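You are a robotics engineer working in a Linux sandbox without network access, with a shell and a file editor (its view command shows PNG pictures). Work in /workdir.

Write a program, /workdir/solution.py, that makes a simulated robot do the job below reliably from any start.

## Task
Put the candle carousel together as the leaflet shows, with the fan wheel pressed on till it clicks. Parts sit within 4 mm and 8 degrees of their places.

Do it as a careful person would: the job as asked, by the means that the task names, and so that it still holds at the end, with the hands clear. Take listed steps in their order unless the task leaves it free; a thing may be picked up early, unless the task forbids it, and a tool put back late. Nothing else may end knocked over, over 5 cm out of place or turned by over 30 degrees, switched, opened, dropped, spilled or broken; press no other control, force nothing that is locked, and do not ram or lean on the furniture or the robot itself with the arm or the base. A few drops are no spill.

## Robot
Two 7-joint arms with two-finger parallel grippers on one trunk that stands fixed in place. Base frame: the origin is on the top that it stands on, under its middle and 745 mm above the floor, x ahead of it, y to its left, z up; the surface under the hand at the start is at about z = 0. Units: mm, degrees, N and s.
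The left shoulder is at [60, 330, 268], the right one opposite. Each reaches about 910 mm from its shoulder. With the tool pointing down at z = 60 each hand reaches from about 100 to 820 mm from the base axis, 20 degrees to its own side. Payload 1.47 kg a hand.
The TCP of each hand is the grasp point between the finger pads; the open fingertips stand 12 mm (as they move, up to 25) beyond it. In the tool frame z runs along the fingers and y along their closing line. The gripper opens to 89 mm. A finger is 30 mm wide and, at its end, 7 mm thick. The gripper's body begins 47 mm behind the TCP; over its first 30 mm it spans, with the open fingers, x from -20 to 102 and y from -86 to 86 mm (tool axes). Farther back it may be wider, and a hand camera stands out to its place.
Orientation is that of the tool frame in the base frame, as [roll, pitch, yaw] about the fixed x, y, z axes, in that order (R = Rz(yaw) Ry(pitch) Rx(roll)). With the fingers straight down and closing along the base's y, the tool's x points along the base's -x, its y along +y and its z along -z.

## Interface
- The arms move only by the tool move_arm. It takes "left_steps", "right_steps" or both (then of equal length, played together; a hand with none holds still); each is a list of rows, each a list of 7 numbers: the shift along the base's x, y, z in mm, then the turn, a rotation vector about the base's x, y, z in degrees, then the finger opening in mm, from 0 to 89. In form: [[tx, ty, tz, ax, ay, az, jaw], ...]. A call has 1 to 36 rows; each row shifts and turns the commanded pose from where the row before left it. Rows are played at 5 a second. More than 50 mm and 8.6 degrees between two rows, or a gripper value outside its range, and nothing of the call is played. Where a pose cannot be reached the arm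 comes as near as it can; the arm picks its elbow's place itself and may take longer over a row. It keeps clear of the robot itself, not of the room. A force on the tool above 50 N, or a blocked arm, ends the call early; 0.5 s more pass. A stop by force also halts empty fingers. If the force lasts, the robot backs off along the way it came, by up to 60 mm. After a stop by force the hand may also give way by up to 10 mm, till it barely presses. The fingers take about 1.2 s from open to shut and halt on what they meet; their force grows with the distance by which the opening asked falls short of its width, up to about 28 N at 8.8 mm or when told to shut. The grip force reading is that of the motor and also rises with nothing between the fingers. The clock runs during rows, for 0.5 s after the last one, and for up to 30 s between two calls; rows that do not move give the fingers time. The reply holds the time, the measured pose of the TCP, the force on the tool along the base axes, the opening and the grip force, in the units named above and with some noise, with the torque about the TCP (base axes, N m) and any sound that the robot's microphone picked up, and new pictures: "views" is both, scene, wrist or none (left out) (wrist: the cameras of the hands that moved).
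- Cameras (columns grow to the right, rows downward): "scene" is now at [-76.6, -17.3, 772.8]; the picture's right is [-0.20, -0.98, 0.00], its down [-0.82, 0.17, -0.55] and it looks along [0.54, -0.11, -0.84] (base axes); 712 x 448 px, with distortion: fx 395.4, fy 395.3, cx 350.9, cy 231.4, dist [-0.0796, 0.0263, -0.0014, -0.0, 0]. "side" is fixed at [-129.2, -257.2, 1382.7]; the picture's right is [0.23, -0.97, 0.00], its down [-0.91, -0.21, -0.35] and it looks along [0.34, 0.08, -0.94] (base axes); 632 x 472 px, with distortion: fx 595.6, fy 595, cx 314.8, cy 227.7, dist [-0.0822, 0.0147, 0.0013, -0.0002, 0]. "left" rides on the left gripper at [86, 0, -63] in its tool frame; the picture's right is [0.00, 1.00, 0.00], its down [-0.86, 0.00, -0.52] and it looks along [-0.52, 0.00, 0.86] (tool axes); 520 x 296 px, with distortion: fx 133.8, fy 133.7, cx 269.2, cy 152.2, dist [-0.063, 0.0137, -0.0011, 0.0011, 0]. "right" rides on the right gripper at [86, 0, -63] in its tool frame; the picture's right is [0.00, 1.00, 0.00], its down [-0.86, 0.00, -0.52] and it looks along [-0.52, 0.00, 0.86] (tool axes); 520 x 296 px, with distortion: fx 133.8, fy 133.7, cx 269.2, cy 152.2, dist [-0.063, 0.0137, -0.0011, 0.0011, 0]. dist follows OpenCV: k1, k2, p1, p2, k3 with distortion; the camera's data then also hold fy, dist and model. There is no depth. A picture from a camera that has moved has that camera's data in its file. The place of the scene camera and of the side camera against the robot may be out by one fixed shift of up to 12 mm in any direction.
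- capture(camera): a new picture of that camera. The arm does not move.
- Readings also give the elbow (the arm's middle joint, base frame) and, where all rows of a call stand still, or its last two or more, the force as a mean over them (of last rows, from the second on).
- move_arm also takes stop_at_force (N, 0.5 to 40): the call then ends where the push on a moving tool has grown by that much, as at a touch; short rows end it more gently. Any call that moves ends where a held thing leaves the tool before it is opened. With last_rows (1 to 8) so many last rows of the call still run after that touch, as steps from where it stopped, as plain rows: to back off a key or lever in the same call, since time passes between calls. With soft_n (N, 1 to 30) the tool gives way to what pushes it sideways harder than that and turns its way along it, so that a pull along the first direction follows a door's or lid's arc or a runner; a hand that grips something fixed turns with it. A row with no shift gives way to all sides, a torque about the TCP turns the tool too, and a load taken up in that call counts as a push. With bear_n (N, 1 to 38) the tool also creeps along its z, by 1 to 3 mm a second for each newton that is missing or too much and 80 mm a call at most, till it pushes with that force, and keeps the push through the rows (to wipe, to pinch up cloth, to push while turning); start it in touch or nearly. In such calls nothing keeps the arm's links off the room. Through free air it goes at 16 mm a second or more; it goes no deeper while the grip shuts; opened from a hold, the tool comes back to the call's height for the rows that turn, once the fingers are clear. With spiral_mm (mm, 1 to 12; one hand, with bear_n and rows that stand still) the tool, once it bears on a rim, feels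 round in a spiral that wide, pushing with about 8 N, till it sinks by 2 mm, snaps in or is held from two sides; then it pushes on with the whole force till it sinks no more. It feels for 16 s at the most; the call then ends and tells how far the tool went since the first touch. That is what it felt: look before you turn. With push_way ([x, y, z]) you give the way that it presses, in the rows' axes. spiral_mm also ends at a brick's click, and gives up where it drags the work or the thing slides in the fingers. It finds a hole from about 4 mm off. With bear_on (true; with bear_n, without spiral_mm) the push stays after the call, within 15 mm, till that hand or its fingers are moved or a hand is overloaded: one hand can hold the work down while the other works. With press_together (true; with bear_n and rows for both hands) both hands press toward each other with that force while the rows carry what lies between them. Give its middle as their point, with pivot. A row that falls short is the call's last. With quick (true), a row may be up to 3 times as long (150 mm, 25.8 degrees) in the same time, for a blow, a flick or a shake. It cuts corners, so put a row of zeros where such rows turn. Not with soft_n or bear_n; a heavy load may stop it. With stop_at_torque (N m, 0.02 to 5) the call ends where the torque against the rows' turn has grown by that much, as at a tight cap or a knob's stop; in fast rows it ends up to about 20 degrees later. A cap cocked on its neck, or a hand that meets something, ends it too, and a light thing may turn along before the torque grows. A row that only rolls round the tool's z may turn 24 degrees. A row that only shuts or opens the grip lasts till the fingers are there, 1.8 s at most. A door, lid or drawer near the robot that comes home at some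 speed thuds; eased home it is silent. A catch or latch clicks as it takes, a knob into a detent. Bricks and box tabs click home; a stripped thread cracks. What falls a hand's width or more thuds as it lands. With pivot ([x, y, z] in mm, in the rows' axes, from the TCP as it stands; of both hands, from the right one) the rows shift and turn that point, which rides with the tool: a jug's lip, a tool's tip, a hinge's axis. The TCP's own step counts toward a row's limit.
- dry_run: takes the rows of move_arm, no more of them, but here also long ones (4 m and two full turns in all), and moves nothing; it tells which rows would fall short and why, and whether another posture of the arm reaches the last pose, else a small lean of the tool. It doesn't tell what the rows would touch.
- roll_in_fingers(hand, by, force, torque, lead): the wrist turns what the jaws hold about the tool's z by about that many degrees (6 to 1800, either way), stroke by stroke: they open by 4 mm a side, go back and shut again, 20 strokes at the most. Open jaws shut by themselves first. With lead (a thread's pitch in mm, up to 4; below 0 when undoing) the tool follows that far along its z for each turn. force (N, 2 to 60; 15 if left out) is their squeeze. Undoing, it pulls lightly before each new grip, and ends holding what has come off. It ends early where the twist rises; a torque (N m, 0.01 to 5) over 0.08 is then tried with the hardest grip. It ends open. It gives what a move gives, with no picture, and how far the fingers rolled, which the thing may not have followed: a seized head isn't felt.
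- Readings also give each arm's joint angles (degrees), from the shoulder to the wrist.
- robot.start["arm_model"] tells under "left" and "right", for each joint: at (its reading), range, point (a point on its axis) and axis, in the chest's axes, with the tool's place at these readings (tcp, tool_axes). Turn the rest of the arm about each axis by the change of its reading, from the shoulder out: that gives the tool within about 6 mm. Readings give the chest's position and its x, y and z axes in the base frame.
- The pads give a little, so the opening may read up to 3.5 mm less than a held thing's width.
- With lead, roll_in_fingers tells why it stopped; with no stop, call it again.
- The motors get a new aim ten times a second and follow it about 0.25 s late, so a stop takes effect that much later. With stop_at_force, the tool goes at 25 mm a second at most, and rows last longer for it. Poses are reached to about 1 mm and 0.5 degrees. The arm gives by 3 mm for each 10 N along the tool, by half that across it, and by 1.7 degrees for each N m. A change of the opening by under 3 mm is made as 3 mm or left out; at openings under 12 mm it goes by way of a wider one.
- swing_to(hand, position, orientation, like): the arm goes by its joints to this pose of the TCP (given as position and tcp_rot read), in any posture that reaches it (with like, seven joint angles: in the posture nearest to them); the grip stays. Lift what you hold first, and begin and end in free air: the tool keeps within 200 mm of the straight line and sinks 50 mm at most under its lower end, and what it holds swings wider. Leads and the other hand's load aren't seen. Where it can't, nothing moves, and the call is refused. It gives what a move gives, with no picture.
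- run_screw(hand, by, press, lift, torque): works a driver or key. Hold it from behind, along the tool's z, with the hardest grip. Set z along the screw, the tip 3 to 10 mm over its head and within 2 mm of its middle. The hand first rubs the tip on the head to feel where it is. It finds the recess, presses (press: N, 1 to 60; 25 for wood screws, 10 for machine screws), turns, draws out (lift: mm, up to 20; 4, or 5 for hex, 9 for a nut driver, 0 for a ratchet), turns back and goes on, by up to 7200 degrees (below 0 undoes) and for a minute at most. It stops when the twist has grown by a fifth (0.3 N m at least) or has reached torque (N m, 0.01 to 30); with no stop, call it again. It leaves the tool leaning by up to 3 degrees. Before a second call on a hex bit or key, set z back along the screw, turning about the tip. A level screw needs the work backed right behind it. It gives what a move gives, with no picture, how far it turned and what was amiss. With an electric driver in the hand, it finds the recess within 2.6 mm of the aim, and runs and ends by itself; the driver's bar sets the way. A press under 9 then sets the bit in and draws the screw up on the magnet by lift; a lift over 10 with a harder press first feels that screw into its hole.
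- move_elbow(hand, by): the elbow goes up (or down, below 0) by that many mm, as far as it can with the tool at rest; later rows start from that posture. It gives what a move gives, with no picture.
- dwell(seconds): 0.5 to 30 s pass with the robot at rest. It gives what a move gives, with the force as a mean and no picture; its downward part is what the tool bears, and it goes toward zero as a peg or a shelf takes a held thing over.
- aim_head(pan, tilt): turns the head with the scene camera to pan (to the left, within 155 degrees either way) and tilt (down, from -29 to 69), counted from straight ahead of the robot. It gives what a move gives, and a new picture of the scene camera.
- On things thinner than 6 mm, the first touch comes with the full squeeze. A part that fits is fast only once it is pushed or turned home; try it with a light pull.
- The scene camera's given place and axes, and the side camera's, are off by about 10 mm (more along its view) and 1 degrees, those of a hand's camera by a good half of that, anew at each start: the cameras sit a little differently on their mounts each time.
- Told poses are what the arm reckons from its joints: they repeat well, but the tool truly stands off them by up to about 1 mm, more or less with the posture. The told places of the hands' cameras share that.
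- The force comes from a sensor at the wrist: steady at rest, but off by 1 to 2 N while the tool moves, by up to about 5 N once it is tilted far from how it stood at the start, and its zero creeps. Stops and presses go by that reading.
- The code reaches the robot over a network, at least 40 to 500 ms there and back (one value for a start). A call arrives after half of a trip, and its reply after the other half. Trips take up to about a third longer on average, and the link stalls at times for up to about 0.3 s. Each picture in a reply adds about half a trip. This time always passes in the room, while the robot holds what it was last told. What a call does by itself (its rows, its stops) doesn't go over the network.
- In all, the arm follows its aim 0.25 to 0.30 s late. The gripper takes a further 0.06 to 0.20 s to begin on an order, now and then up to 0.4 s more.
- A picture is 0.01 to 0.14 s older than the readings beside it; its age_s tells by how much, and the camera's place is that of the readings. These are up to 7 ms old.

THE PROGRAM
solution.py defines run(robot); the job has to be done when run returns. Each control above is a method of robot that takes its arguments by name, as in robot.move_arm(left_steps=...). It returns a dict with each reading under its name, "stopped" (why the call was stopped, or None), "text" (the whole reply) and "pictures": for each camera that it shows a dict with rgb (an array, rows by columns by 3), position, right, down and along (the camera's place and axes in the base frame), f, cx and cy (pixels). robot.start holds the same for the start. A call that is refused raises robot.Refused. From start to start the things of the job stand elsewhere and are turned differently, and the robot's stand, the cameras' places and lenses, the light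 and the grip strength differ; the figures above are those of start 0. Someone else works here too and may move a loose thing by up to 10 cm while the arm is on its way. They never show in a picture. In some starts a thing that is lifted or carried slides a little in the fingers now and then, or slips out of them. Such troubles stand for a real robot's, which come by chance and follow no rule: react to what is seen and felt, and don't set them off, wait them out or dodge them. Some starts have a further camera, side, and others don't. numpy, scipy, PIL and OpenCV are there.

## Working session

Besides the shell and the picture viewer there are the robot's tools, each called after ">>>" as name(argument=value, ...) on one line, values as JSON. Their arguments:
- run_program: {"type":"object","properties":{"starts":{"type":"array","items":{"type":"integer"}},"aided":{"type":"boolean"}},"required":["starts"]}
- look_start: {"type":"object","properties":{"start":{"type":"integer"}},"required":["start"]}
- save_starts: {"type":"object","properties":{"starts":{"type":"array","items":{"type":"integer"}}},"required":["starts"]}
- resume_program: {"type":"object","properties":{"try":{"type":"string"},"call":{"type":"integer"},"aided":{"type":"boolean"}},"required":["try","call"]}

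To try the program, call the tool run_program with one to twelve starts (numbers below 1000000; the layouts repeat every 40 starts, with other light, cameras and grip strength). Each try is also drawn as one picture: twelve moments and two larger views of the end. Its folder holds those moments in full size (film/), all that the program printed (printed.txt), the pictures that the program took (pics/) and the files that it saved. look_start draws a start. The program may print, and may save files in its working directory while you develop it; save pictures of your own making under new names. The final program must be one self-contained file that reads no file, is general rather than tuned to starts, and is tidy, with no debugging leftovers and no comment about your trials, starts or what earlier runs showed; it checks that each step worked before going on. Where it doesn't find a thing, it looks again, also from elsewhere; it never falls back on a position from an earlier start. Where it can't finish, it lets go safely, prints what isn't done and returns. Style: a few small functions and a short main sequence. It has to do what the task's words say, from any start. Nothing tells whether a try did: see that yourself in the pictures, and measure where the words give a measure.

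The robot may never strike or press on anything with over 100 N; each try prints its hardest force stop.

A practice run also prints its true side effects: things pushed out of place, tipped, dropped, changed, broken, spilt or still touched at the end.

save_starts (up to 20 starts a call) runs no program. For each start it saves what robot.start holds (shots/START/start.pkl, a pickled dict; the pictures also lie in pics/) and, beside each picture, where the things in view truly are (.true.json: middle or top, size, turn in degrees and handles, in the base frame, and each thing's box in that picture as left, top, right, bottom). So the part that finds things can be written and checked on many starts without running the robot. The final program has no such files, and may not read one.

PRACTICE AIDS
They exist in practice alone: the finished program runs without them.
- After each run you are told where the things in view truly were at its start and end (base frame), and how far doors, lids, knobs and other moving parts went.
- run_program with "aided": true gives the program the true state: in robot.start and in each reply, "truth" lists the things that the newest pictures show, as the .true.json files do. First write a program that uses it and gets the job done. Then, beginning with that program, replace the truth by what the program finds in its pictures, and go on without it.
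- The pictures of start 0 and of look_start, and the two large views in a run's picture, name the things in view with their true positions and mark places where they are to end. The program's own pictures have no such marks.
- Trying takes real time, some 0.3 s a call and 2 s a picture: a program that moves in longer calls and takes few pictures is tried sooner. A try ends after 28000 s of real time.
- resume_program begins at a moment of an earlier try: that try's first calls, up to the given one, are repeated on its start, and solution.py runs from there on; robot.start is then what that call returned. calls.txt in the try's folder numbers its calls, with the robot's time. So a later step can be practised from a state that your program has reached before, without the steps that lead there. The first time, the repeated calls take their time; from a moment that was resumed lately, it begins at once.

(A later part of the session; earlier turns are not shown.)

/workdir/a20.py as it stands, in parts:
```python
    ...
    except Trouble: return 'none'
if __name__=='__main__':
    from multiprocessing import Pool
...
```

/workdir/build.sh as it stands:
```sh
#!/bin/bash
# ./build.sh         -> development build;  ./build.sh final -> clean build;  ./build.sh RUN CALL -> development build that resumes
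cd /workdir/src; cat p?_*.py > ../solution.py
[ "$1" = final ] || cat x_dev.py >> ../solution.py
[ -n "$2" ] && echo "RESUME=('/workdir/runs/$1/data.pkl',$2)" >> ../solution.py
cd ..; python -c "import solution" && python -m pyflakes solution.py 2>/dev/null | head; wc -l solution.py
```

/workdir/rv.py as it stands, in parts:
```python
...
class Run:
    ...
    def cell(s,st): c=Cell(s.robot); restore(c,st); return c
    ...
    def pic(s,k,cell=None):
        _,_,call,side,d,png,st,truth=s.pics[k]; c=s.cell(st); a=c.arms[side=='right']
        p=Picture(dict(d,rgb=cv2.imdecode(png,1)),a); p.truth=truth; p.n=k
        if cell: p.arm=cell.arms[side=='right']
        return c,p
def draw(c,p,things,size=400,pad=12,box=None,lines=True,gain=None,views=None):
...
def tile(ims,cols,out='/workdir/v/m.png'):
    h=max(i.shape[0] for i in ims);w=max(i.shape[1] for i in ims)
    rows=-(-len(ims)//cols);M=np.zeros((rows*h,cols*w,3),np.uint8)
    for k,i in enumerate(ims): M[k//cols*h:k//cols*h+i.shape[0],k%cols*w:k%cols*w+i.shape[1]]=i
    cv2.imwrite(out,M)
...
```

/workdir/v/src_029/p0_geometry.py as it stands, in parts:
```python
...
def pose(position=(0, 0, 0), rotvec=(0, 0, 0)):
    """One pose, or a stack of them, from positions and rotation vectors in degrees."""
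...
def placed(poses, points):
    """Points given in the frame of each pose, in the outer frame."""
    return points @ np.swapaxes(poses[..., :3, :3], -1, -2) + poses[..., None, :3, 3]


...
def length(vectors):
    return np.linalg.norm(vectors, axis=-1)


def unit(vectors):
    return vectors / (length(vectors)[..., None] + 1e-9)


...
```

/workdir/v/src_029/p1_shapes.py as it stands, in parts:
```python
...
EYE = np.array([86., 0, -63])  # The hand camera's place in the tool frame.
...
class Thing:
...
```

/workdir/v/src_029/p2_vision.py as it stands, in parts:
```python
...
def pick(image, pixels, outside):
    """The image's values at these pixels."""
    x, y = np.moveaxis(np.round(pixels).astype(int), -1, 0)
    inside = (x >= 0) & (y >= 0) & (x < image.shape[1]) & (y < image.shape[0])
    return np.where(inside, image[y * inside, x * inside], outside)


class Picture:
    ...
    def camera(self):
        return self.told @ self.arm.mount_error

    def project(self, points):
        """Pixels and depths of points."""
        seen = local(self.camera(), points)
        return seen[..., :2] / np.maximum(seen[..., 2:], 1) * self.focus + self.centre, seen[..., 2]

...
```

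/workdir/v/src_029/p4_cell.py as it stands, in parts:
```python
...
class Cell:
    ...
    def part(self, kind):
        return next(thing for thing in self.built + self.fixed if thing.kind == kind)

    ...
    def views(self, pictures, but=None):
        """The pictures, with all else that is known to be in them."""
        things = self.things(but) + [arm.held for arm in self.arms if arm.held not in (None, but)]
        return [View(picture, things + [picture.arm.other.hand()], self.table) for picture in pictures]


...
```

```bash
cd /workdir && grep -E "SHORT|REFUSED|stopped|roundabout|thud" runs/029_start*/trace.txt | grep -v "the force on the tool changed" | sed -E 's/runs.029_start//; s/.trace.txt//; s/ +/ /g' | grep -vE "SHORT [LR] \[ ?-?[01]\.[0-9]? -?[01]\.[0-9]? -?[4-9]\." | cut -c1-130 | head -70
```

```text
10: 367 584 SHORT R [ 0.1 0.4 -11.1 -0.1 0.1 0. ] [ 47.4 20.1 -0.1 116.4 -2.8 53.2 -10.8]
10: 461 695 SHORT L [-2.1 1.8 -9.3 0.1 0. -0. ] [54.6 71.8 3.9 21.3 -4.1 87.1 -4.1]
10: 493 761 SHORT R [ -1.8 -2. -10.1 -0.4 0.2 0.1] [ 41.5 -13.6 1.7 134.7 0.3 59.4 -47.2]
14: 240 451 roundabout R 9 1 None 3.3s
14: 240 452 roundabout R 9 5 2 0.8s
14: 254 475 roundabout R 9 5 2 1.2s
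14: 415 658 SHORT L [ 0.1 -0.1 -10.8 0. 0. 0. ] [46.8 32.1 4. 97.7 1.5 58.6 20.5]
14: 499 773 SHORT L [ -1.9 2.5 -11.7 0.3 0.2 0. ] [ 53.4 1.7 1.9 118.7 -0.1 60. -34.6]
14: 769 1164 stopped: swing_to stopped (left hand): the held thing left the tool; the commanded pose is now the measured one
14: 769 1164 heard: thud
15: 276 462 roundabout R 9 5 2 1.0s
15: 290 483 roundabout R 9 5 2 1.3s
15: 426 633 SHORT R [ -0.1 0.4 -11.8 0. 0. 0. ] [ 47.6 20. 0.2 116.3 -2.9 53.5 -10.7]
15: 493 707 SHORT L [ -1. 2.2 -10.7 0.1 0.1 0. ] [55.2 69.9 -0.1 24.9 0.2 85.4 -4.5]
15: 530 770 SHORT L [ -1.8 1.9 -10.5 0.2 0.2 0. ] [ 48. 2.7 5.8 117.3 -0.3 60.3 -36.1]
15: 610 877 stopped: move_arm stopped in row 6 (right hand): the held thing left the tool; the commanded pose is now the measured 
15: 610 877 heard: thud
17: 459 686 SHORT R [ 0.1 0.9 -11.1 -0.8 -0.2 -0. ] [ 51.9 15.9 0.8 122.6 -4. 51.6 -11.8]
17: 493 728 SHORT L [ -0.4 1.1 -13.1 0.4 0.1 0.1] [54.5 32.4 2.3 96.8 -0.3 61. 4. ]
17: 524 767 SHORT L [ -0.4 0.5 -11.5 0.1 -0.1 0. ] [ 69.5 10. 6.2 133.2 -30.3 43.7 -58.6]
17: 551 793 SHORT L [ -1.1 1. -18.2 -0. -0. -0. ] [54.8 70.3 2. 25.4 -1.8 84.3 -4.4]
17: 588 852 SHORT L [ -1.7 2.6 -10.6 0.2 0.4 -0.1] [ 50.6 -0.7 6.8 121.2 0.4 59.8 -32.9]
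17: 731 1043 SHORT R [ 1.1 -1.3 3.9 0.1 0. 0.1] [-25.1 22.8 -0.8 121.9 -0.8 39.8 7.5]
17: 756 1075 stopped: move_arm stopped in row 2 (right hand): the held thing left the tool; the commanded pose is now the measured
17: 839 1191 stopped: move_arm stopped in row 3 (right hand): the held thing left the tool; the commanded pose is now the measured
17: 912 1284 stopped: move_arm stopped in row 2 (right hand): the held thing left the tool; the commanded pose is now the measured
17: 930 1305 stopped: move_arm stopped in row 1 (right hand): the held thing left the tool; the commanded pose is now the measured
18: 140 328 roundabout R 5 5 2 0.8s
18: 243 450 roundabout R 9 5 2 2.2s
18: 257 470 roundabout R 9 5 2 1.0s
18: 386 622 SHORT R [ -0.2 -0.2 -11.7 -0.1 0. -0. ] [ 52.2 14.5 2.1 124.7 -3. 50.7 -8.4]
18: 425 671 roundabout R 9 5 1 0.0s
18: 520 810 SHORT L [ -2.1 2. -10.5 0.2 0.6 -0.1] [ 48.6 -3.7 10.4 124.6 1.2 59.6 -31.8]
19: 385 616 SHORT R [ 0.2 0. -11.1 0. 0. 0. ] [ 46.8 19.6 0.6 117.2 -2.6 52.5 -10.9]
19: 419 658 SHORT L [ 0. 0.8 -11.6 0.1 0.4 -0.2] [52.4 36.1 3.4 90.9 -3.2 63. -3.1]
19: 509 785 SHORT R [ -2. -3.4 -10.2 -0.3 0.4 0.1] [ 42.3 -13.8 0.9 134.9 0.3 59.4 -47.1]
19: 650 988 SHORT R [-3. -5.2 -0.8 -0.1 0. -0.1] [ 19.3 54.5 5.4 20.9 32.9 137.3 56.3]
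19: 732 1107 SHORT R [ 3.3 -1.7 4.2 -0.2 -0.4 0.2] [ -4.7 38. -0.1 94.7 0.2 59.4 -32.9]
19: 734 1109 SHORT R [-3. 2.3 -4.1 0.3 0.3 -0.4] [ -4.8 35.6 0.2 91.6 0.7 65.6 -32.5]
19: 749 1125 roundabout L 9 4 2 0.2s
19: 756 1148 roundabout L 8 5 None 0.6s
19: 757 1153 roundabout L 8 5 2 0.5s
20: 250 459 roundabout R 9 5 2 0.7s
20: 264 478 roundabout R 9 5 2 1.4s
20: 370 608 SHORT L [ 0.4 0.3 -11.5 -0.2 -0.2 -0. ] [49.2 41.5 1.7 81.5 -1.7 66.6 -3.6]
20: 494 786 SHORT L [ -2.1 2. -10.4 0.2 -0.1 0.1] [ 44. 8.5 5.9 110.2 -1.2 61.5 -39.4]
21: 388 625 SHORT R [ 0.1 -0.3 -12.7 -0.2 -0.3 0.4] [ 46.9 19.5 0.2 117.2 -2.2 52.3 -11.2]
21: 420 666 SHORT L [ -0.2 0.2 -11.7 0.1 -0. -0. ] [52.8 36.5 3.1 90.1 -3.3 63.5 -3.1]
21: 517 817 SHORT L [-1.7 2.2 -9.8 0.1 -0. -0. ] [ 47.5 3.3 6.4 116.5 -0.5 60.2 -35.8]
21: 619 975 stopped: move_arm stopped in row 3 (right hand): the held thing left the tool; the commanded pose is now the measured 
21: 666 1044 stopped: move_arm stopped in row 11 (right hand): the held thing left the tool; the commanded pose is now the measure
21: 684 1071 SHORT R [ 1.3 -2. 5.9 0.1 -0.3 0.2] [ -11.8 36. 1.6 100. 3.5 46.2 -112.4]
21: 686 1073 SHORT R [-1.8 2.5 -6.9 -0.1 0.3 -0.3] [ -11.5 32.1 1.5 99.2 2.9 51.4 -111. ]
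21: 709 1118 SHORT R [2.4 1.7 6.3 0. 0.2 0.3] [ 64.7 18.2 2.7 129.1 4.5 35.2 -119.1]
21: 711 1120 SHORT R [-2.2 -1.7 -6.4 -0.1 -0.2 -0.2] [ 64.5 12.6 3. 129.2 3.6 40.6 -117.5]
21: 784 1234 stopped: move_arm stopped in row 2 (right hand): the held thing left the tool; the commanded pose is now the measured
21: 863 1354 stopped: move_arm stopped in row 2 (right hand): the held thing left the tool; the commanded pose is now the measured
22: 92 253 roundabout R 9 1 None 3.3s
22: 404 600 SHORT L [ 1. 0.5 -11.1 -0.1 0.3 0. ] [53.5 35. 3.6 92.6 -3. 61.9 -2.8]
22: 463 657 SHORT L [-1.7 2.1 -9.5 -0. 0. -0. ] [54.7 68.4 2. 27.4 -2. 84.2 -4.1]
22: 585 845 roundabout R 9 5 2 0.6s
5: 323 523 SHORT L [-1.2 1.5 11.4 -0.2 -0.2 -0. ] [69.7 71.4 0.8 28.8 -0.9 79.6 10.1]
5: 327 526 SHORT L [ -0.1 -0.1 -33.4 0. 0. 0. ] [70. 72.2 -0.9 25.7 0.8 81.9 9.6]
5: 394 609 SHORT R [ 0.2 0.2 -10.5 0. -0.1 0. ] [ 45.6 11.2 -0.7 129.2 -2.1 48.2 -10.9]
5: 513 768 SHORT L [ -1.4 1.6 -10.2 0.1 -0. -0. ] [ 59.2 7.8 0.2 111. -0.1 61.3 -30.5]
5: 619 920 stopped: move_arm stopped in row 3 (right hand): the held thing left the tool; the commanded pose is now the measured o
5: 761 1130 stopped: move_arm stopped in row 2 (right hand): the held thing left the tool; the commanded pose is now the measured 
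5: 799 1184 stopped: move_arm stopped in row 2 (right hand): the held thing left the tool; the commanded pose is now the measured 
5: 855 1261 stopped: move_arm stopped in row 2 (right hand): the held thing left the tool; the commanded pose is now the measured 
```

```bash
cd /workdir && export OMP_NUM_THREADS=1 && ls shots/ | tr '\n' ' '; ls shots/0 shots/0/pics; ls v | tr '\n' ' ' | cut -c1-1500; ls runs | grep -v "^02" | tr '\n' ' '
```

```text
0 1 10 11 12 13 14 15 16 17 18 19 2 20 21 22 23 24 25 26 27 28 29 3 30 31 32 33 34 35 36 37 38 39 4 5 6 7 8 9 shots/0:
pics
start.pkl

shots/0/pics:
000_left.json
000_left.png
000_left.true.json
000_right.json
000_right.png
000_right.true.json
000_scene.json
000_scene.png
000_scene.true.json
000_side.json
000_side.png
000_side.true.json
a.txt b.txt cal.pkl col.pkl l000_tt_r.png l001_tt_r.png l002_tt_r.png l003_tt_r.png l004_tt_r.png l005_tt_r.png l006_tt_r.png l007_wh_r.png l008_v1_l.png l009_v1_r.png l010_v3_l.png l011_v3_r.png l012_v4_l.png l013_v4_r.png m.png m2.png p.png prof src_017 src_021 src_025 src_026 src_029 th1.pkl th10.pkl th11.pkl th15.pkl th16.pkl th19.pkl th28.pkl th33.pkl th35.pkl th5.pkl 
002_start1 004_start0 005_start0 006_start0 007_start0 008_start0 008_start40 009_start1 009_start10 009_start11 009_start15 009_start16 009_start19 009_start28 009_start33 009_start35 009_start5 010_start0 011_start0 012_start0 013_start0 014_start0 015_start0 015_start1 016_start13 016_start37 017_start0 017_start1 018_start1 019_start1 
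```

```bash
cd /workdir && export OMP_NUM_THREADS=1 && cat > a21.py <<'E'
from rv import *
import glob,sys
def job(name):
    r=Run(name); c=r.cell(r.states[-1][4]); L=c.part('leaflet').pose@pose((0,0,5.6),(0,30.4,0))
    z,y=np.mgrid[312:0:-1,210:-210:-1]; P=placed(L,np.stack([0*y,y,z],-1).reshape(-1,3).astype(float)); S=[]; W=[]
    cand=[]
    for k,p in r.pics.items():
        if k<21: continue
        T=p[6]['arms'][p[3]=='right']['tool']; cand.append((length(placed(T,EYE[None])[0]-P[len(P)*3//4+210]),k))
    for _,k in sorted(cand)[:60]:
        cc,p=r.pic(k); px,d=p.project(P); v=cc.views([p],cc.part('leaflet'))[0]
        ok=(pick(cv2.erode(v.depths,np.ones((9,9))),px,0)>d-3)&(d>30); eye=p.camera()[:3,3]
        w=ok*abs(unit(P-eye)@L[:3,0])/d**2/length(P-eye)**0
        im=cv2.remap(p.rgb,*np.float32(px).reshape(312,420,2).transpose(2,0,1),cv2.INTER_CUBIC).reshape(-1,3).astype(float)
        if ok.sum()>3000: S.append(im/np.percentile(im[ok],80,axis=0)); W.append((w*2e4)**6)
    S=np.array(S);W=np.array(W); im=((S*W[...,None]).sum(0)/(W.sum(0)[:,None]+1e-30)*230).clip(0,255).astype(np.uint8).reshape(312,420,3)[...,::-1].copy()
    cv2.putText(im,name[4:],(3,14),0,.5,(255,0,0)); return im
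if __name__=='__main__':
    from multiprocessing import Pool
    tile(Pool(2).map(job,sorted(d.split('/')[1] for d in glob.glob('runs/029_start*'))[:9]),3)
E
time python a21.py
```

```text
real	0m23.998s
user	0m41.030s
sys	0m1.756s
```

View /workdir/v/m.png

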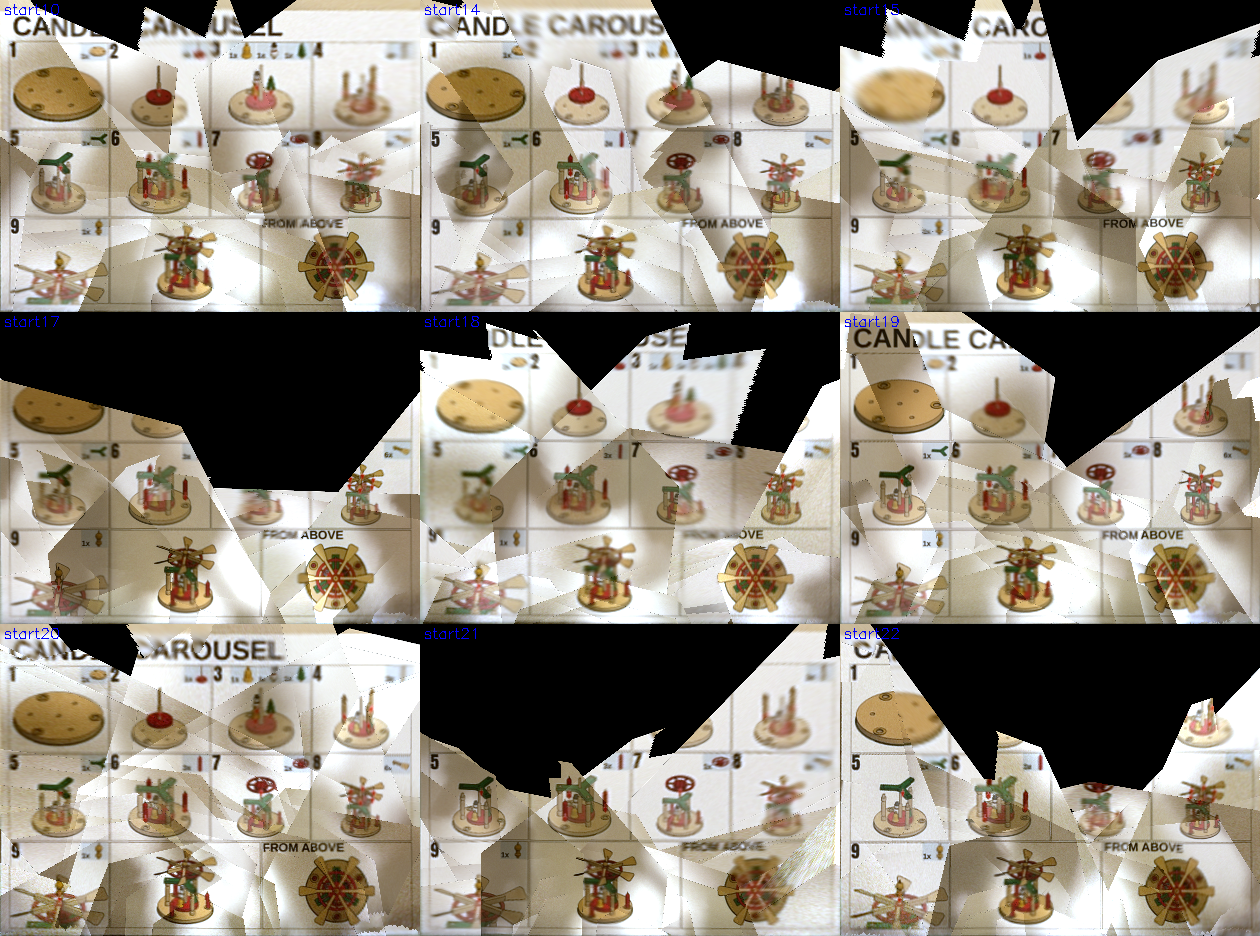

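```bash
cd /workdir && export OMP_NUM_THREADS=1 && cat > a22.py <<'E'
from rv import *
ims=[]
for name in ('029_start20','029_start22','029_start14'):
    r=Run(name); cand=[]
    for k,p in r.pics.items():
        st=p[6]; T=st['arms'][p[3]=='right']['tool']; eye=placed(T,EYE[None])[0]
        for t in st['built']+st['loose']:
            if t[0]=='snowman' and k>20 and len(st['built'])<8:
                m=placed(t[1],np.array([[0,0,30.]]))[0]; d=eye-m; cand.append((length(d)/(.3+length(d[:2])/length(d)),k,t))
    for _,k,t in sorted(cand,key=lambda x:x[0])[:6]:
        c,p=r.pic(k); ims.append(draw(c,p,[Thing(*t)],size=230,pad=4,lines=False))
tile(ims,6)
E
python a22.py
```

```text
(no output)
```

View /workdir/v/m.png

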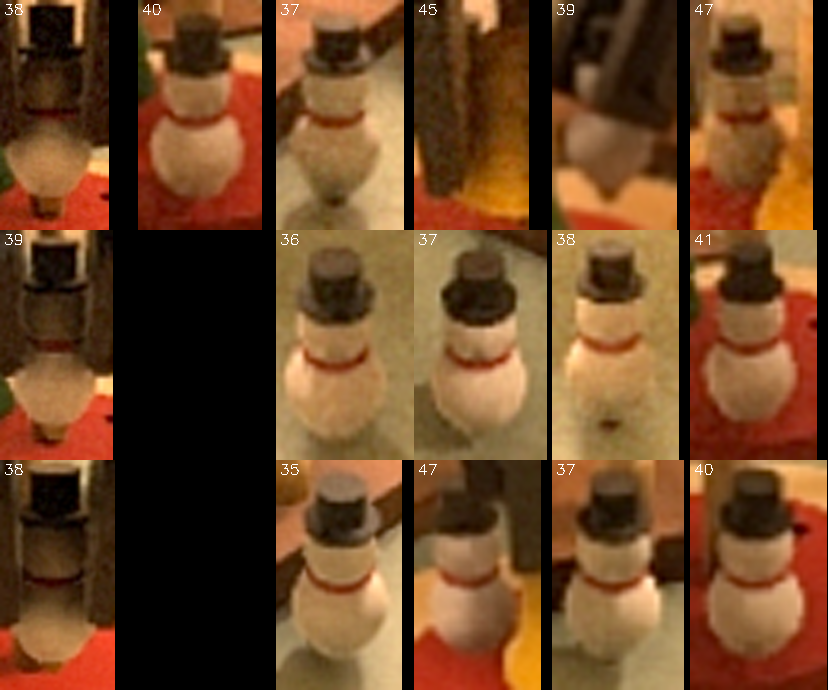

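```bash
cd /workdir && ./build.sh
```

```text
1840 solution.py
```

>>> run_program(starts=[63,64,65,66,67,68,69,70,71,72], aided=true)

```text
start 63: the program ran to its end; ended at 1688 s after 857 calls; force stops 0; side effects: none; picture: runs/030_start63/film.png
truly, at the start (base frame, mm): carousel base middle [321.0, -44.0, 9.0], turned -91.0 degrees; red turntable middle [470.0, 130.0, 87.0], turned -90.0 degrees; wooden fir middle [505.0, -119.0, 31.0], turned 60.0 degrees; wooden snowman middle [229.0, 148.0, 28.0], turned 153.0 degrees; wooden bell middle [578.0, 284.0, 25.0], turned -136.0 degrees; turned post middle [500.0, 225.0, 71.0], turned -90.0 degrees; red candle middle [368.0, 105.0, 41.0], turned -90.0 degrees; turned post middle [470.0, 280.0, 71.0], turned -90.0 degrees; red candle middle [368.0, 165.0, 41.0], turned -90.0 degrees; turned post middle [435.0, 225.0, 71.0], turned -90.0 degrees; red candle middle [368.0, 225.0, 41.0], turned -90.0 degrees; green crown piece middle [329.0, -248.0, 31.0], turned -30.0 degrees; fan vane middle [282.0, -398.0, 29.0], turned 90.0 degrees; fan vane middle [352.0, -528.0, 9.0], turned -124.0 degrees; fan vane middle [208.0, -475.0, 8.0], turned -124.0 degrees; fan vane middle [414.0, -397.0, 29.0], turned 90.0 degrees
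truly, at the end (base frame, mm): carousel base middle [321.0, -44.0, 9.0], turned -91.0 degrees; red turntable middle [321.0, -44.0, 84.0], turned -91.0 degrees; wooden fir middle [336.0, -71.0, 56.0], turned 101.0 degrees; wooden snowman middle [337.0, -18.0, 53.0], turned 144.0 degrees; wooden bell middle [290.0, -44.0, 49.0], turned 106.0 degrees; turned post middle [288.0, -99.0, 68.0], turned -144.0 degrees; red candle middle [361.0, -117.0, 41.0], turned -105.0 degrees; turned post middle [290.0, 12.0, 68.0], turned -42.0 degrees; red candle middle [364.0, 27.0, 41.0], turned -103.0 degrees; turned post middle [385.0, -46.0, 68.0], turned -146.0 degrees; red candle middle [238.0, -43.0, 41.0], turned 131.0 degrees; green crown piece middle [335.0, -44.0, 123.0], turned -91.0 degrees; fan vane middle [321.0, -112.0, 181.0], turned -91.0 degrees; fan vane middle [381.0, -12.0, 181.0], turned 28.0 degrees; fan vane middle [322.0, 24.0, 181.0], turned 90.0 degrees; fan vane middle [262.0, -77.0, 181.0], turned -151.0 degrees
The carousel is complete.
calls 857 pics 168 real 1403 cpu 134 built 19

start 64: the program ran to its end; ended at 1662 s after 854 calls; force stops 0; side effects: none; picture: runs/030_start64/film.png
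truly, at the start (base frame, mm): carousel base middle [300.0, -97.0, 9.0], turned -90.0 degrees; red turntable middle [420.0, 80.0, 87.0], turned -90.0 degrees; wooden fir middle [224.0, 281.0, 31.0], turned 100.0 degrees; wooden snowman middle [188.0, 115.0, 28.0], turned 54.0 degrees; wooden bell middle [207.0, 183.0, 25.0], turned 66.0 degrees; turned post middle [450.0, 175.0, 71.0], turned -90.0 degrees; red candle middle [318.0, 55.0, 41.0], turned -90.0 degrees; turned post middle [420.0, 230.0, 71.0], turned -90.0 degrees; red candle middle [318.0, 115.0, 41.0], turned -90.0 degrees; turned post middle [385.0, 175.0, 71.0], turned -90.0 degrees; red candle middle [318.0, 175.0, 41.0], turned -90.0 degrees; green crown piece middle [297.0, -303.0, 31.0], turned -30.0 degrees; fan vane middle [204.0, -553.0, 11.0], turned -1.0 degrees; fan vane middle [294.0, -452.0, 29.0], turned 90.0 degrees; fan vane middle [338.0, -452.0, 29.0], turned 90.0 degrees; fan vane middle [382.0, -452.0, 29.0], turned 90.0 degrees
truly, at the end (base frame, mm): carousel base middle [301.0, -97.0, 9.0], turned -90.0 degrees; red turntable middle [301.0, -97.0, 84.0], turned -89.0 degrees; wooden fir middle [317.0, -123.0, 56.0], turned 11.0 degrees; wooden snowman middle [316.0, -70.0, 53.0], turned 44.0 degrees; wooden bell middle [270.0, -97.0, 49.0], turned -40.0 degrees; turned post middle [268.0, -152.0, 68.0], turned -146.0 degrees; red candle middle [342.0, -169.0, 41.0], turned -108.0 degrees; turned post middle [365.0, -97.0, 68.0], turned -155.0 degrees; red candle middle [342.0, -25.0, 41.0], turned -87.0 degrees; turned post middle [269.0, -41.0, 68.0], turned 20.0 degrees; red candle middle [217.0, -97.0, 41.0], turned 137.0 degrees; green crown piece middle [294.0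, -85.0, 123.0], turned 30.0 degrees; fan vane middle [360.0, -130.0, 181.0], turned -29.0 degrees; fan vane middle [301.0, -165.0, 181.0], turned -90.0 degrees; fan vane middle [242.0, -63.0, 181.0], turned 150.0 degrees; fan vane middle [242.0, -131.0, 181.0], turned -150.0 degrees
Trouble: the vane is not where it was
Trouble: the other hand cannot take the vane
Trouble: the vane is not where it was
Trouble: the other hand cannot take the vane
The carousel is complete.
calls 854 pics 172 real 1384 cpu 142 built 19

start 65: the program ran to its end; ended at 1703 s after 803 calls; force stops 0; side effects: none; picture: runs/030_start65/film.png
truly, at the start (base frame, mm): carousel base middle [362.0, -115.0, 9.0], turned -91.0 degrees; red turntable middle [227.0, 61.0, 76.0], turned 98.0 degrees; wooden fir middle [325.0, 322.0, 31.0], turned 17.0 degrees; wooden snowman middle [229.0, 216.0, 28.0], turned -65.0 degrees; wooden bell middle [269.0, 294.0, 10.0], turned 163.0 degrees; turned post middle [491.0, 184.0, 71.0], turned -89.0 degrees; red candle middle [362.0, 61.0, 41.0], turned -89.0 degrees; turned post middle [460.0, 238.0, 71.0], turned -89.0 degrees; red candle middle [361.0, 121.0, 41.0], turned -89.0 degrees; turned post middle [426.0, 183.0, 71.0], turned -89.0 degrees; red candle middle [359.0, 181.0, 41.0], turned -89.0 degrees; green crown piece middle [347.0, -303.0, 31.0], turned -30.0 degrees; fan vane middle [300.0, -452.0, 29.0], turned 90.0 degrees; fan vane middle [344.0, -452.0, 29.0], turned 90.0 degrees; fan vane middle [616.0, -485.0, 9.0], turned -23.0 degrees; fan vane middle [201.0, -489.0, 9.0], turned -158.0 degrees
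truly, at the end (base frame, mm): carousel base middle [362.0, -115.0, 9.0], turned -91.0 degrees; red turntable middle [362.0, -115.0, 84.0], turned 29.0 degrees; wooden fir middle [377.0, -142.0, 56.0], turned -49.0 degrees; wooden snowman middle [378.0, -88.0, 53.0], turned 43.0 degrees; wooden bell middle [331.0, -115.0, 49.0], turned -75.0 degrees; turned post middle [426.0, -116.0, 68.0], turned -94.0 degrees; red candle middle [278.0, -113.0, 41.0], turned 166.0 degrees; turned post middle [328.0, -170.0, 68.0], turned 156.0 degrees; red candle middle [405.0, -44.0, 41.0], turned -85.0 degrees; turned post middle [331.0, -59.0, 68.0], turned 28.0 degrees; red candle middle [401.0, -188.0, 41.0], turned -105.0 degrees; green crown piece middle [355.0, -103.0, 123.0], turned 29.0 degrees; fan vane middle [420.0, -149.0, 181.0], turned -31.0 degrees; fan vane middle [361.0, -182.0, 181.0], turned -91.0 degrees; fan vane middle [363.0, -47.0, 181.0], turned 89.0 degrees; fan vane middle [421.0, -81.0, 181.0], turned 30.0 degrees
The carousel is complete.
calls 803 pics 166 real 1372 cpu 123 built 19

start 66: the program ran to its end; ended at 1504 s after 779 calls; force stops 0; side effects: none; picture: runs/030_start66/film.png
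truly, at the start (base frame, mm): carousel base middle [345.0, -10.0, 9.0], turned -90.0 degrees; red turntable middle [470.0, 180.0, 87.0], turned -90.0 degrees; wooden fir middle [219.0, 234.0, 31.0], turned -53.0 degrees; wooden snowman middle [475.0, 392.0, 28.0], turned 31.0 degrees; wooden bell middle [207.0, -32.0, 25.0], turned 55.0 degrees; turned post middle [500.0, 275.0, 71.0], turned -90.0 degrees; red candle middle [368.0, 155.0, 41.0], turned -90.0 degrees; turned post middle [470.0, 330.0, 71.0], turned -90.0 degrees; red candle middle [368.0, 215.0, 41.0], turned -90.0 degrees; turned post middle [435.0, 275.0, 71.0], turned -90.0 degrees; red candle middle [368.0, 275.0, 41.0], turned -90.0 degrees; green crown piece middle [303.0, -230.0, 31.0], turned -38.0 degrees; fan vane middle [235.0, -371.0, 29.0], turned 82.0 degrees; fan vane middle [279.0, -378.0, 29.0], turned 82.0 degrees; fan vane middle [322.0, -384.0, 29.0], turned 82.0 degrees; fan vane middle [366.0, -390.0, 29.0], turned 82.0 degrees
truly, at the end (base frame, mm): carousel base middle [345.0, -10.0, 9.0], turned -90.0 degrees; red turntable middle [345.0, -10.0, 84.0], turned -88.0 degrees; wooden fir middle [361.0, -36.0, 56.0], turned -62.0 degrees; wooden snowman middle [360.0, 17.0, 53.0], turned 75.0 degrees; wooden bell middle [315.0, -11.0, 49.0], turned -17.0 degrees; turned post middle [409.0, -10.0, 68.0], turned -77.0 degrees; red candle middle [386.0, 62.0, 41.0], turned -92.0 degrees; turned post middle [313.0, -65.0, 68.0], turned 161.0 degrees; red candle middle [262.0, -10.0, 41.0], turned 138.0 degrees; turned post middle [313.0, 46.0, 68.0], turned -15.0 degrees; red candle middle [387.0, -82.0, 41.0], turned -145.0 degrees; green crown piece middle [338.0,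 2.0, 123.0], turned 30.0 degrees; fan vane middle [345.0, -78.0, 181.0], turned -90.0 degrees; fan vane middle [286.0, -44.0, 181.0], turned -150.0 degrees; fan vane middle [287.0, 24.0, 181.0], turned 150.0 degrees; fan vane middle [404.0, -44.0, 181.0], turned -30.0 degrees
Trouble: the fingers missed the vane: they stood at 0 mm
The carousel is complete.
calls 779 pics 167 real 1257 cpu 122 built 19

start 67: the program ran to its end; ended at 2069 s after 858 calls; force stops 0; side effects: none; picture: runs/030_start67/film.png
truly, at the start (base frame, mm): carousel base middle [336.0, -56.0, 9.0], turned -88.0 degrees; red turntable middle [454.0, 125.0, 87.0], turned -91.0 degrees; wooden fir middle [273.0, 331.0, 31.0], turned -102.0 degrees; wooden snowman middle [417.0, 377.0, 28.0], turned 99.0 degrees; wooden bell middle [403.0, 350.0, 10.0], turned -147.0 degrees; turned post middle [485.0, 220.0, 71.0], turned -91.0 degrees; red candle middle [351.0, 102.0, 41.0], turned -91.0 degrees; turned post middle [456.0, 275.0, 71.0], turned -91.0 degrees; red candle middle [352.0, 162.0, 41.0], turned -91.0 degrees; turned post middle [420.0, 221.0, 71.0], turned -91.0 degrees; red candle middle [353.0, 222.0, 41.0], turned -91.0 degrees; green crown piece middle [347.0, -253.0, 31.0], turned -30.0 degrees; fan vane middle [426.0, -503.0, 9.0], turned 157.0 degrees; fan vane middle [309.0, -526.0, 9.0], turned -93.0 degrees; fan vane middle [206.0, -423.0, 9.0], turned 125.0 degrees; fan vane middle [432.0, -402.0, 29.0], turned 90.0 degrees
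truly, at the end (base frame, mm): carousel base middle [337.0, -56.0, 9.0], turned -88.0 degrees; red turntable middle [337.0, -56.0, 84.0], turned -89.0 degrees; wooden fir middle [353.0, -82.0, 56.0], turned 159.0 degrees; wooden snowman middle [352.0, -29.0, 53.0], turned 115.0 degrees; wooden bell middle [306.0, -56.0, 49.0], turned -162.0 degrees; turned post middle [400.0, -54.0, 68.0], turned -86.0 degrees; red candle middle [376.0, 18.0, 41.0], turned -87.0 degrees; turned post middle [306.0, -112.0, 68.0], turned 152.0 degrees; red candle middle [254.0, -59.0, 41.0], turned 145.0 degrees; turned post middle [303.0, -2.0, 68.0], turned -31.0 degrees; red candle middle [380.0, -127.0, 41.0], turned -109.0 degrees; green crown piece middle [330.0, -44.0, 123.0], turned 32.0 degrees; fan vane middle [335.0, 12.0, 181.0], turned 92.0 degrees; fan vane middle [397.0, -88.0, 181.0], turned -28.0 degrees; fan vane middle [394.0, -20.0, 181.0], turned 32.0 degrees; fan vane middle [279.0, -92.0, 181.0], turned -148.0 degrees
The carousel is complete.
calls 858 pics 176 real 1563 cpu 135 built 19

start 68: the program ran to its end; ended at 1512 s after 773 calls; force stops 0; side effects: none; picture: runs/030_start68/film.png
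truly, at the start (base frame, mm): carousel base middle [297.0, -51.0, 9.0], turned -88.0 degrees; red turntable middle [385.0, 372.0, 76.0], turned 100.0 degrees; wooden fir middle [213.0, 208.0, 31.0], turned -137.0 degrees; wooden snowman middle [259.0, 156.0, 28.0], turned 112.0 degrees; wooden bell middle [255.0, 88.0, 25.0], turned -8.0 degrees; turned post middle [501.0, 237.0, 71.0], turned -92.0 degrees; red candle middle [365.0, 121.0, 41.0], turned -92.0 degrees; turned post middle [473.0, 293.0, 71.0], turned -92.0 degrees; red candle middle [367.0, 181.0, 41.0], turned -92.0 degrees; turned post middle [436.0, 239.0, 71.0], turned -92.0 degrees; red candle middle [369.0, 241.0, 41.0], turned -92.0 degrees; green crown piece middle [329.0, -246.0, 31.0], turned -30.0 degrees; fan vane middle [282.0, -395.0, 29.0], turned 90.0 degrees; fan vane middle [326.0, -395.0, 29.0], turned 90.0 degrees; fan vane middle [207.0, -404.0, 9.0], turned 106.0 degrees; fan vane middle [518.0, -440.0, 29.0], turned -80.0 degrees
truly, at the end (base frame, mm): carousel base middle [297.0, -52.0, 9.0], turned -88.0 degrees; red turntable middle [297.0, -52.0, 84.0], turned 153.0 degrees; wooden fir middle [314.0, -77.0, 56.0], turned -174.0 degrees; wooden snowman middle [311.0, -24.0, 53.0], turned -7.0 degrees; wooden bell middle [267.0, -54.0, 49.0], turned -28.0 degrees; turned post middle [361.0, -50.0, 68.0], turned -82.0 degrees; red candle middle [341.0, -122.0, 41.0], turned -103.0 degrees; turned post middle [263.0, 3.0, 68.0], turned -113.0 degrees; red candle middle [337.0, 21.0, 41.0], turned -93.0 degrees; turned post middle [267.0, -108.0, 68.0], turned 154.0 degrees; red candle middle [214.0, -54.0, 41.0], turned 137.0 degrees; green crown piece middle [311.0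, -52.0, 123.0], turned -89.0 degrees; fan vane middle [358.0, -83.0, 181.0], turned -27.0 degrees; fan vane middle [240.0, -88.0, 181.0], turned -147.0 degrees; fan vane middle [295.0, 16.0, 181.0], turned 93.0 degrees; fan vane middle [238.0, -20.0, 181.0], turned 152.0 degrees
The carousel is complete.
calls 773 pics 162 real 1224 cpu 116 built 19

start 69: the program ran to its end; ended at 1702 s after 891 calls; force stops 0; side effects: none; picture: runs/030_start69/film.png
truly, at the start (base frame, mm): carousel base middle [355.0, -59.0, 9.0], turned 90.0 degrees; red turntable middle [470.0, 130.0, 87.0], turned -90.0 degrees; wooden fir middle [211.0, 65.0, 10.0], turned -116.0 degrees; wooden snowman middle [316.0, 357.0, 28.0], turned 164.0 degrees; wooden bell middle [250.0, 306.0, 25.0], turned -30.0 degrees; turned post middle [500.0, 225.0, 71.0], turned -90.0 degrees; red candle middle [368.0, 105.0, 41.0], turned -90.0 degrees; turned post middle [470.0, 280.0, 71.0], turned -90.0 degrees; red candle middle [368.0, 165.0, 41.0], turned -90.0 degrees; turned post middle [435.0, 225.0, 71.0], turned -90.0 degrees; red candle middle [368.0, 225.0, 41.0], turned -90.0 degrees; green crown piece middle [347.0, -253.0, 31.0], turned -30.0 degrees; fan vane middle [245.0, -470.0, 9.0], turned 136.0 degrees; fan vane middle [203.0, -387.0, 9.0], turned 158.0 degrees; fan vane middle [388.0, -402.0, 29.0], turned 90.0 degrees; fan vane middle [479.0, -507.0, 9.0], turned -6.0 degrees
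truly, at the end (base frame, mm): carousel base middle [355.0, -59.0, 9.0], turned 90.0 degrees; red turntable middle [355.0, -59.0, 84.0], turned -151.0 degrees; wooden fir middle [386.0, -60.0, 56.0], turned 74.0 degrees; wooden snowman middle [340.0, -32.0, 53.0], turned -96.0 degrees; wooden bell middle [339.0, -85.0, 49.0], turned -145.0 degrees; turned post middle [387.0, -4.0, 68.0], turned -28.0 degrees; red candle middle [313.0, -131.0, 41.0], turned -165.0 degrees; turned post middle [291.0, -59.0, 68.0], turned 134.0 degrees; red candle middle [438.0, -60.0, 41.0], turned -144.0 degrees; turned post middle [387.0, -115.0, 68.0], turned 159.0 degrees; red candle middle [314.0, 13.0, 41.0], turned 29.0 degrees; green crown piece middle [362.0, -47.0, 123.0], turned -30.0 degrees; fan vane middle [414.0, -93.0, 181.0], turned -30.0 degrees; fan vane middle [414.0, -25.0, 181.0], turned 30.0 degrees; fan vane middle [355.0, -127.0, 181.0], turned -90.0 degrees; fan vane middle [296.0, -25.0, 181.0], turned 150.0 degrees
Trouble: the vane slipped out
Trouble: the vane is not where it was
Trouble: the other hand cannot take the vane
The carousel is complete.
calls 891 pics 180 real 1455 cpu 147 built 19

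start 70: the program ran to its end; ended at 1506 s after 769 calls; force stops 0; side effects: none; picture: runs/030_start70/film.png
truly, at the start (base frame, mm): carousel base middle [323.0, -57.0, 9.0], turned -90.0 degrees; red turntable middle [451.0, 125.0, 87.0], turned -94.0 degrees; wooden fir middle [248.0, 290.0, 31.0], turned -159.0 degrees; wooden snowman middle [340.0, 327.0, 28.0], turned 137.0 degrees; wooden bell middle [292.0, 352.0, 25.0], turned -85.0 degrees; turned post middle [488.0, 218.0, 71.0], turned -94.0 degrees; red candle middle [348.0, 108.0, 41.0], turned -94.0 degrees; turned post middle [462.0, 275.0, 71.0], turned -94.0 degrees; red candle middle [352.0, 167.0, 41.0], turned -94.0 degrees; turned post middle [423.0, 222.0, 71.0], turned -94.0 degrees; red candle middle [356.0, 227.0, 41.0], turned -94.0 degrees; green crown piece middle [251.0, -266.0, 31.0], turned -31.0 degrees; fan vane middle [203.0, -414.0, 29.0], turned 89.0 degrees; fan vane middle [247.0, -415.0, 29.0], turned 89.0 degrees; fan vane middle [291.0, -415.0, 29.0], turned 89.0 degrees; fan vane middle [150.0, -485.0, 9.0], turned 78.0 degrees
truly, at the end (base frame, mm): carousel base middle [324.0, -57.0, 9.0], turned -90.0 degrees; red turntable middle [324.0, -57.0, 84.0], turned -89.0 degrees; wooden fir middle [340.0, -84.0, 56.0], turned 151.0 degrees; wooden snowman middle [339.0, -30.0, 53.0], turned 108.0 degrees; wooden bell middle [293.0, -58.0, 49.0], turned 97.0 degrees; turned post middle [292.0, -112.0, 68.0], turned -164.0 degrees; red candle middle [366.0, 15.0, 41.0], turned -89.0 degrees; turned post middle [387.0, -57.0, 68.0], turned 152.0 degrees; red candle middle [240.0, -57.0, 41.0], turned 146.0 degrees; turned post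 middle [292.0, -1.0, 68.0], turned -28.0 degrees; red candle middle [365.0, -129.0, 41.0], turned -145.0 degrees; green crown piece middle [317.0, -45.0, 123.0], turned 30.0 degrees; fan vane middle [382.0, -92.0, 181.0], turned -31.0 degrees; fan vane middle [323.0, -125.0, 181.0], turned -91.0 degrees; fan vane middle [266.0, -23.0, 181.0], turned 149.0 degrees; fan vane middle [383.0, -24.0, 181.0], turned 30.0 degrees
Trouble: the other hand cannot take the vane
The carousel is complete.
calls 769 pics 159 real 1248 cpu 114 built 19

start 71: the program ran to its end; ended at 1795 s after 878 calls; force stops 0; side effects: none; picture: runs/030_start71/film.png
truly, at the start (base frame, mm): carousel base middle [390.0, -54.0, 9.0], turned -84.0 degrees; red turntable middle [470.0, 130.0, 87.0], turned -90.0 degrees; wooden fir middle [278.0, 366.0, 10.0], turned 153.0 degrees; wooden snowman middle [236.0, 173.0, 28.0], turned -7.0 degrees; wooden bell middle [228.0, 294.0, 25.0], turned 97.0 degrees; turned post middle [500.0, 225.0, 71.0], turned -90.0 degrees; red candle middle [368.0, 105.0, 41.0], turned -90.0 degrees; turned post middle [470.0, 280.0, 71.0], turned -90.0 degrees; red candle middle [368.0, 165.0, 41.0], turned -90.0 degrees; turned post middle [435.0, 225.0, 71.0], turned -90.0 degrees; red candle middle [368.0, 225.0, 41.0], turned -90.0 degrees; green crown piece middle [347.0, -253.0, 31.0], turned -30.0 degrees; fan vane middle [300.0, -402.0, 29.0], turned 90.0 degrees; fan vane middle [387.0, -511.0, 9.0], turned -167.0 degrees; fan vane middle [388.0, -402.0, 29.0], turned 90.0 degrees; fan vane middle [241.0, -473.0, 6.0], turned -101.0 degrees
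truly, at the end (base frame, mm): carousel base middle [390.0, -54.0, 9.0], turned -84.0 degrees; red turntable middle [391.0, -54.0, 84.0], turned -84.0 degrees; wooden fir middle [409.0, -79.0, 56.0], turned 112.0 degrees; wooden snowman middle [403.0, -26.0, 53.0], turned 8.0 degrees; wooden bell middle [360.0, -57.0, 49.0], turned -58.0 degrees; turned post middle [454.0, -47.0, 68.0], turned -76.0 degrees; red candle middle [439.0, -122.0, 41.0], turned -98.0 degrees; turned post middle [353.0, -2.0, 68.0], turned 11.0 degrees; red candle middle [308.0, -62.0, 41.0], turned -173.0 degrees; turned post middle [364.0, -112.0, 68.0], turned 174.0 degrees; red candle middle [425.0, 22.0, 41.0], turned -51.0 degrees; green crown piece middle [382.0, -43.0, 123.0], turned 36.0 degrees; fan vane middle [397.0, -121.0, 181.0], turned -84.0 degrees; fan vane middle [384.0, 13.0, 181.0], turned 96.0 degrees; fan vane middle [336.0, -94.0, 181.0], turned -144.0 degrees; fan vane middle [446.0, -14.0, 181.0], turned 36.0 degrees
Trouble: there is no room to grip the vane
Trouble: the left hand did not get to its place
Trouble: the other hand cannot take the finial
The carousel is complete.
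calls 878 pics 191 real 1479 cpu 188 built 19

start 72: the program ran to its end; ended at 1930 s after 925 calls; force stops 0; side effects: none; picture: runs/030_start72/film.png
truly, at the start (base frame, mm): carousel base middle [345.0, -60.0, 9.0], turned -90.0 degrees; red turntable middle [461.0, 116.0, 87.0], turned -94.0 degrees; wooden fir middle [208.0, 173.0, 10.0], turned 91.0 degrees; wooden snowman middle [311.0, 372.0, 28.0], turned -149.0 degrees; wooden bell middle [223.0, 245.0, 25.0], turned -15.0 degrees; turned post middle [497.0, 209.0, 71.0], turned -94.0 degrees; red candle middle [358.0, 98.0, 41.0], turned -94.0 degrees; turned post middle [471.0, 266.0, 71.0], turned -94.0 degrees; red candle middle [362.0, 158.0, 41.0], turned -94.0 degrees; turned post middle [432.0, 213.0, 71.0], turned -94.0 degrees; red candle middle [366.0, 218.0, 41.0], turned -94.0 degrees; green crown piece middle [347.0, -253.0, 31.0], turned -30.0 degrees; fan vane middle [206.0, -451.0, 9.0], turned -103.0 degrees; fan vane middle [366.0, -528.0, 9.0], turned -98.0 degrees; fan vane middle [388.0, -402.0, 29.0], turned 90.0 degrees; fan vane middle [250.0, -483.0, 11.0], turned 112.0 degrees
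truly, at the end (base frame, mm): carousel base middle [345.0, -60.0, 9.0], turned -90.0 degrees; red turntable middle [345.0, -60.0, 84.0], turned -89.0 degrees; wooden fir middle [361.0, -86.0, 56.0], turned -88.0 degrees; wooden snowman middle [360.0, -33.0, 53.0], turned -95.0 degrees; wooden bell middle [314.0, -60.0, 49.0], turned -120.0 degrees; turned post middle [409.0, -60.0, 68.0], turned -97.0 degrees; red candle middle [262.0, -60.0, 41.0], turned 156.0 degrees; turned post middle [313.0, -116.0, 68.0], turned 157.0 degrees; red candle middle [386.0, 12.0, 41.0], turned -94.0 degrees; turned post middle [313.0, -4.0, 68.0], turned -25.0 degrees; red candle middle [386.0, -132.0, 41.0], turned -130.0 degrees; green crown piece middle [359.0, -60.0, 123.0], turned -90.0 degrees; fan vane middle [344.0, 8.0, 181.0], turned 91.0 degrees; fan vane middle [286.0, -28.0, 181.0], turned 152.0 degrees; fan vane middle [347.0, -128.0, 181.0], turned -89.0 degrees; fan vane middle [404.0, -25.0, 181.0], turned 31.0 degrees
Trouble: the turntable slipped out
Trouble: the crown slipped out
Trouble: the other hand cannot take the finial
The carousel is complete.
calls 925 pics 195 real 1645 cpu 215 built 19
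```

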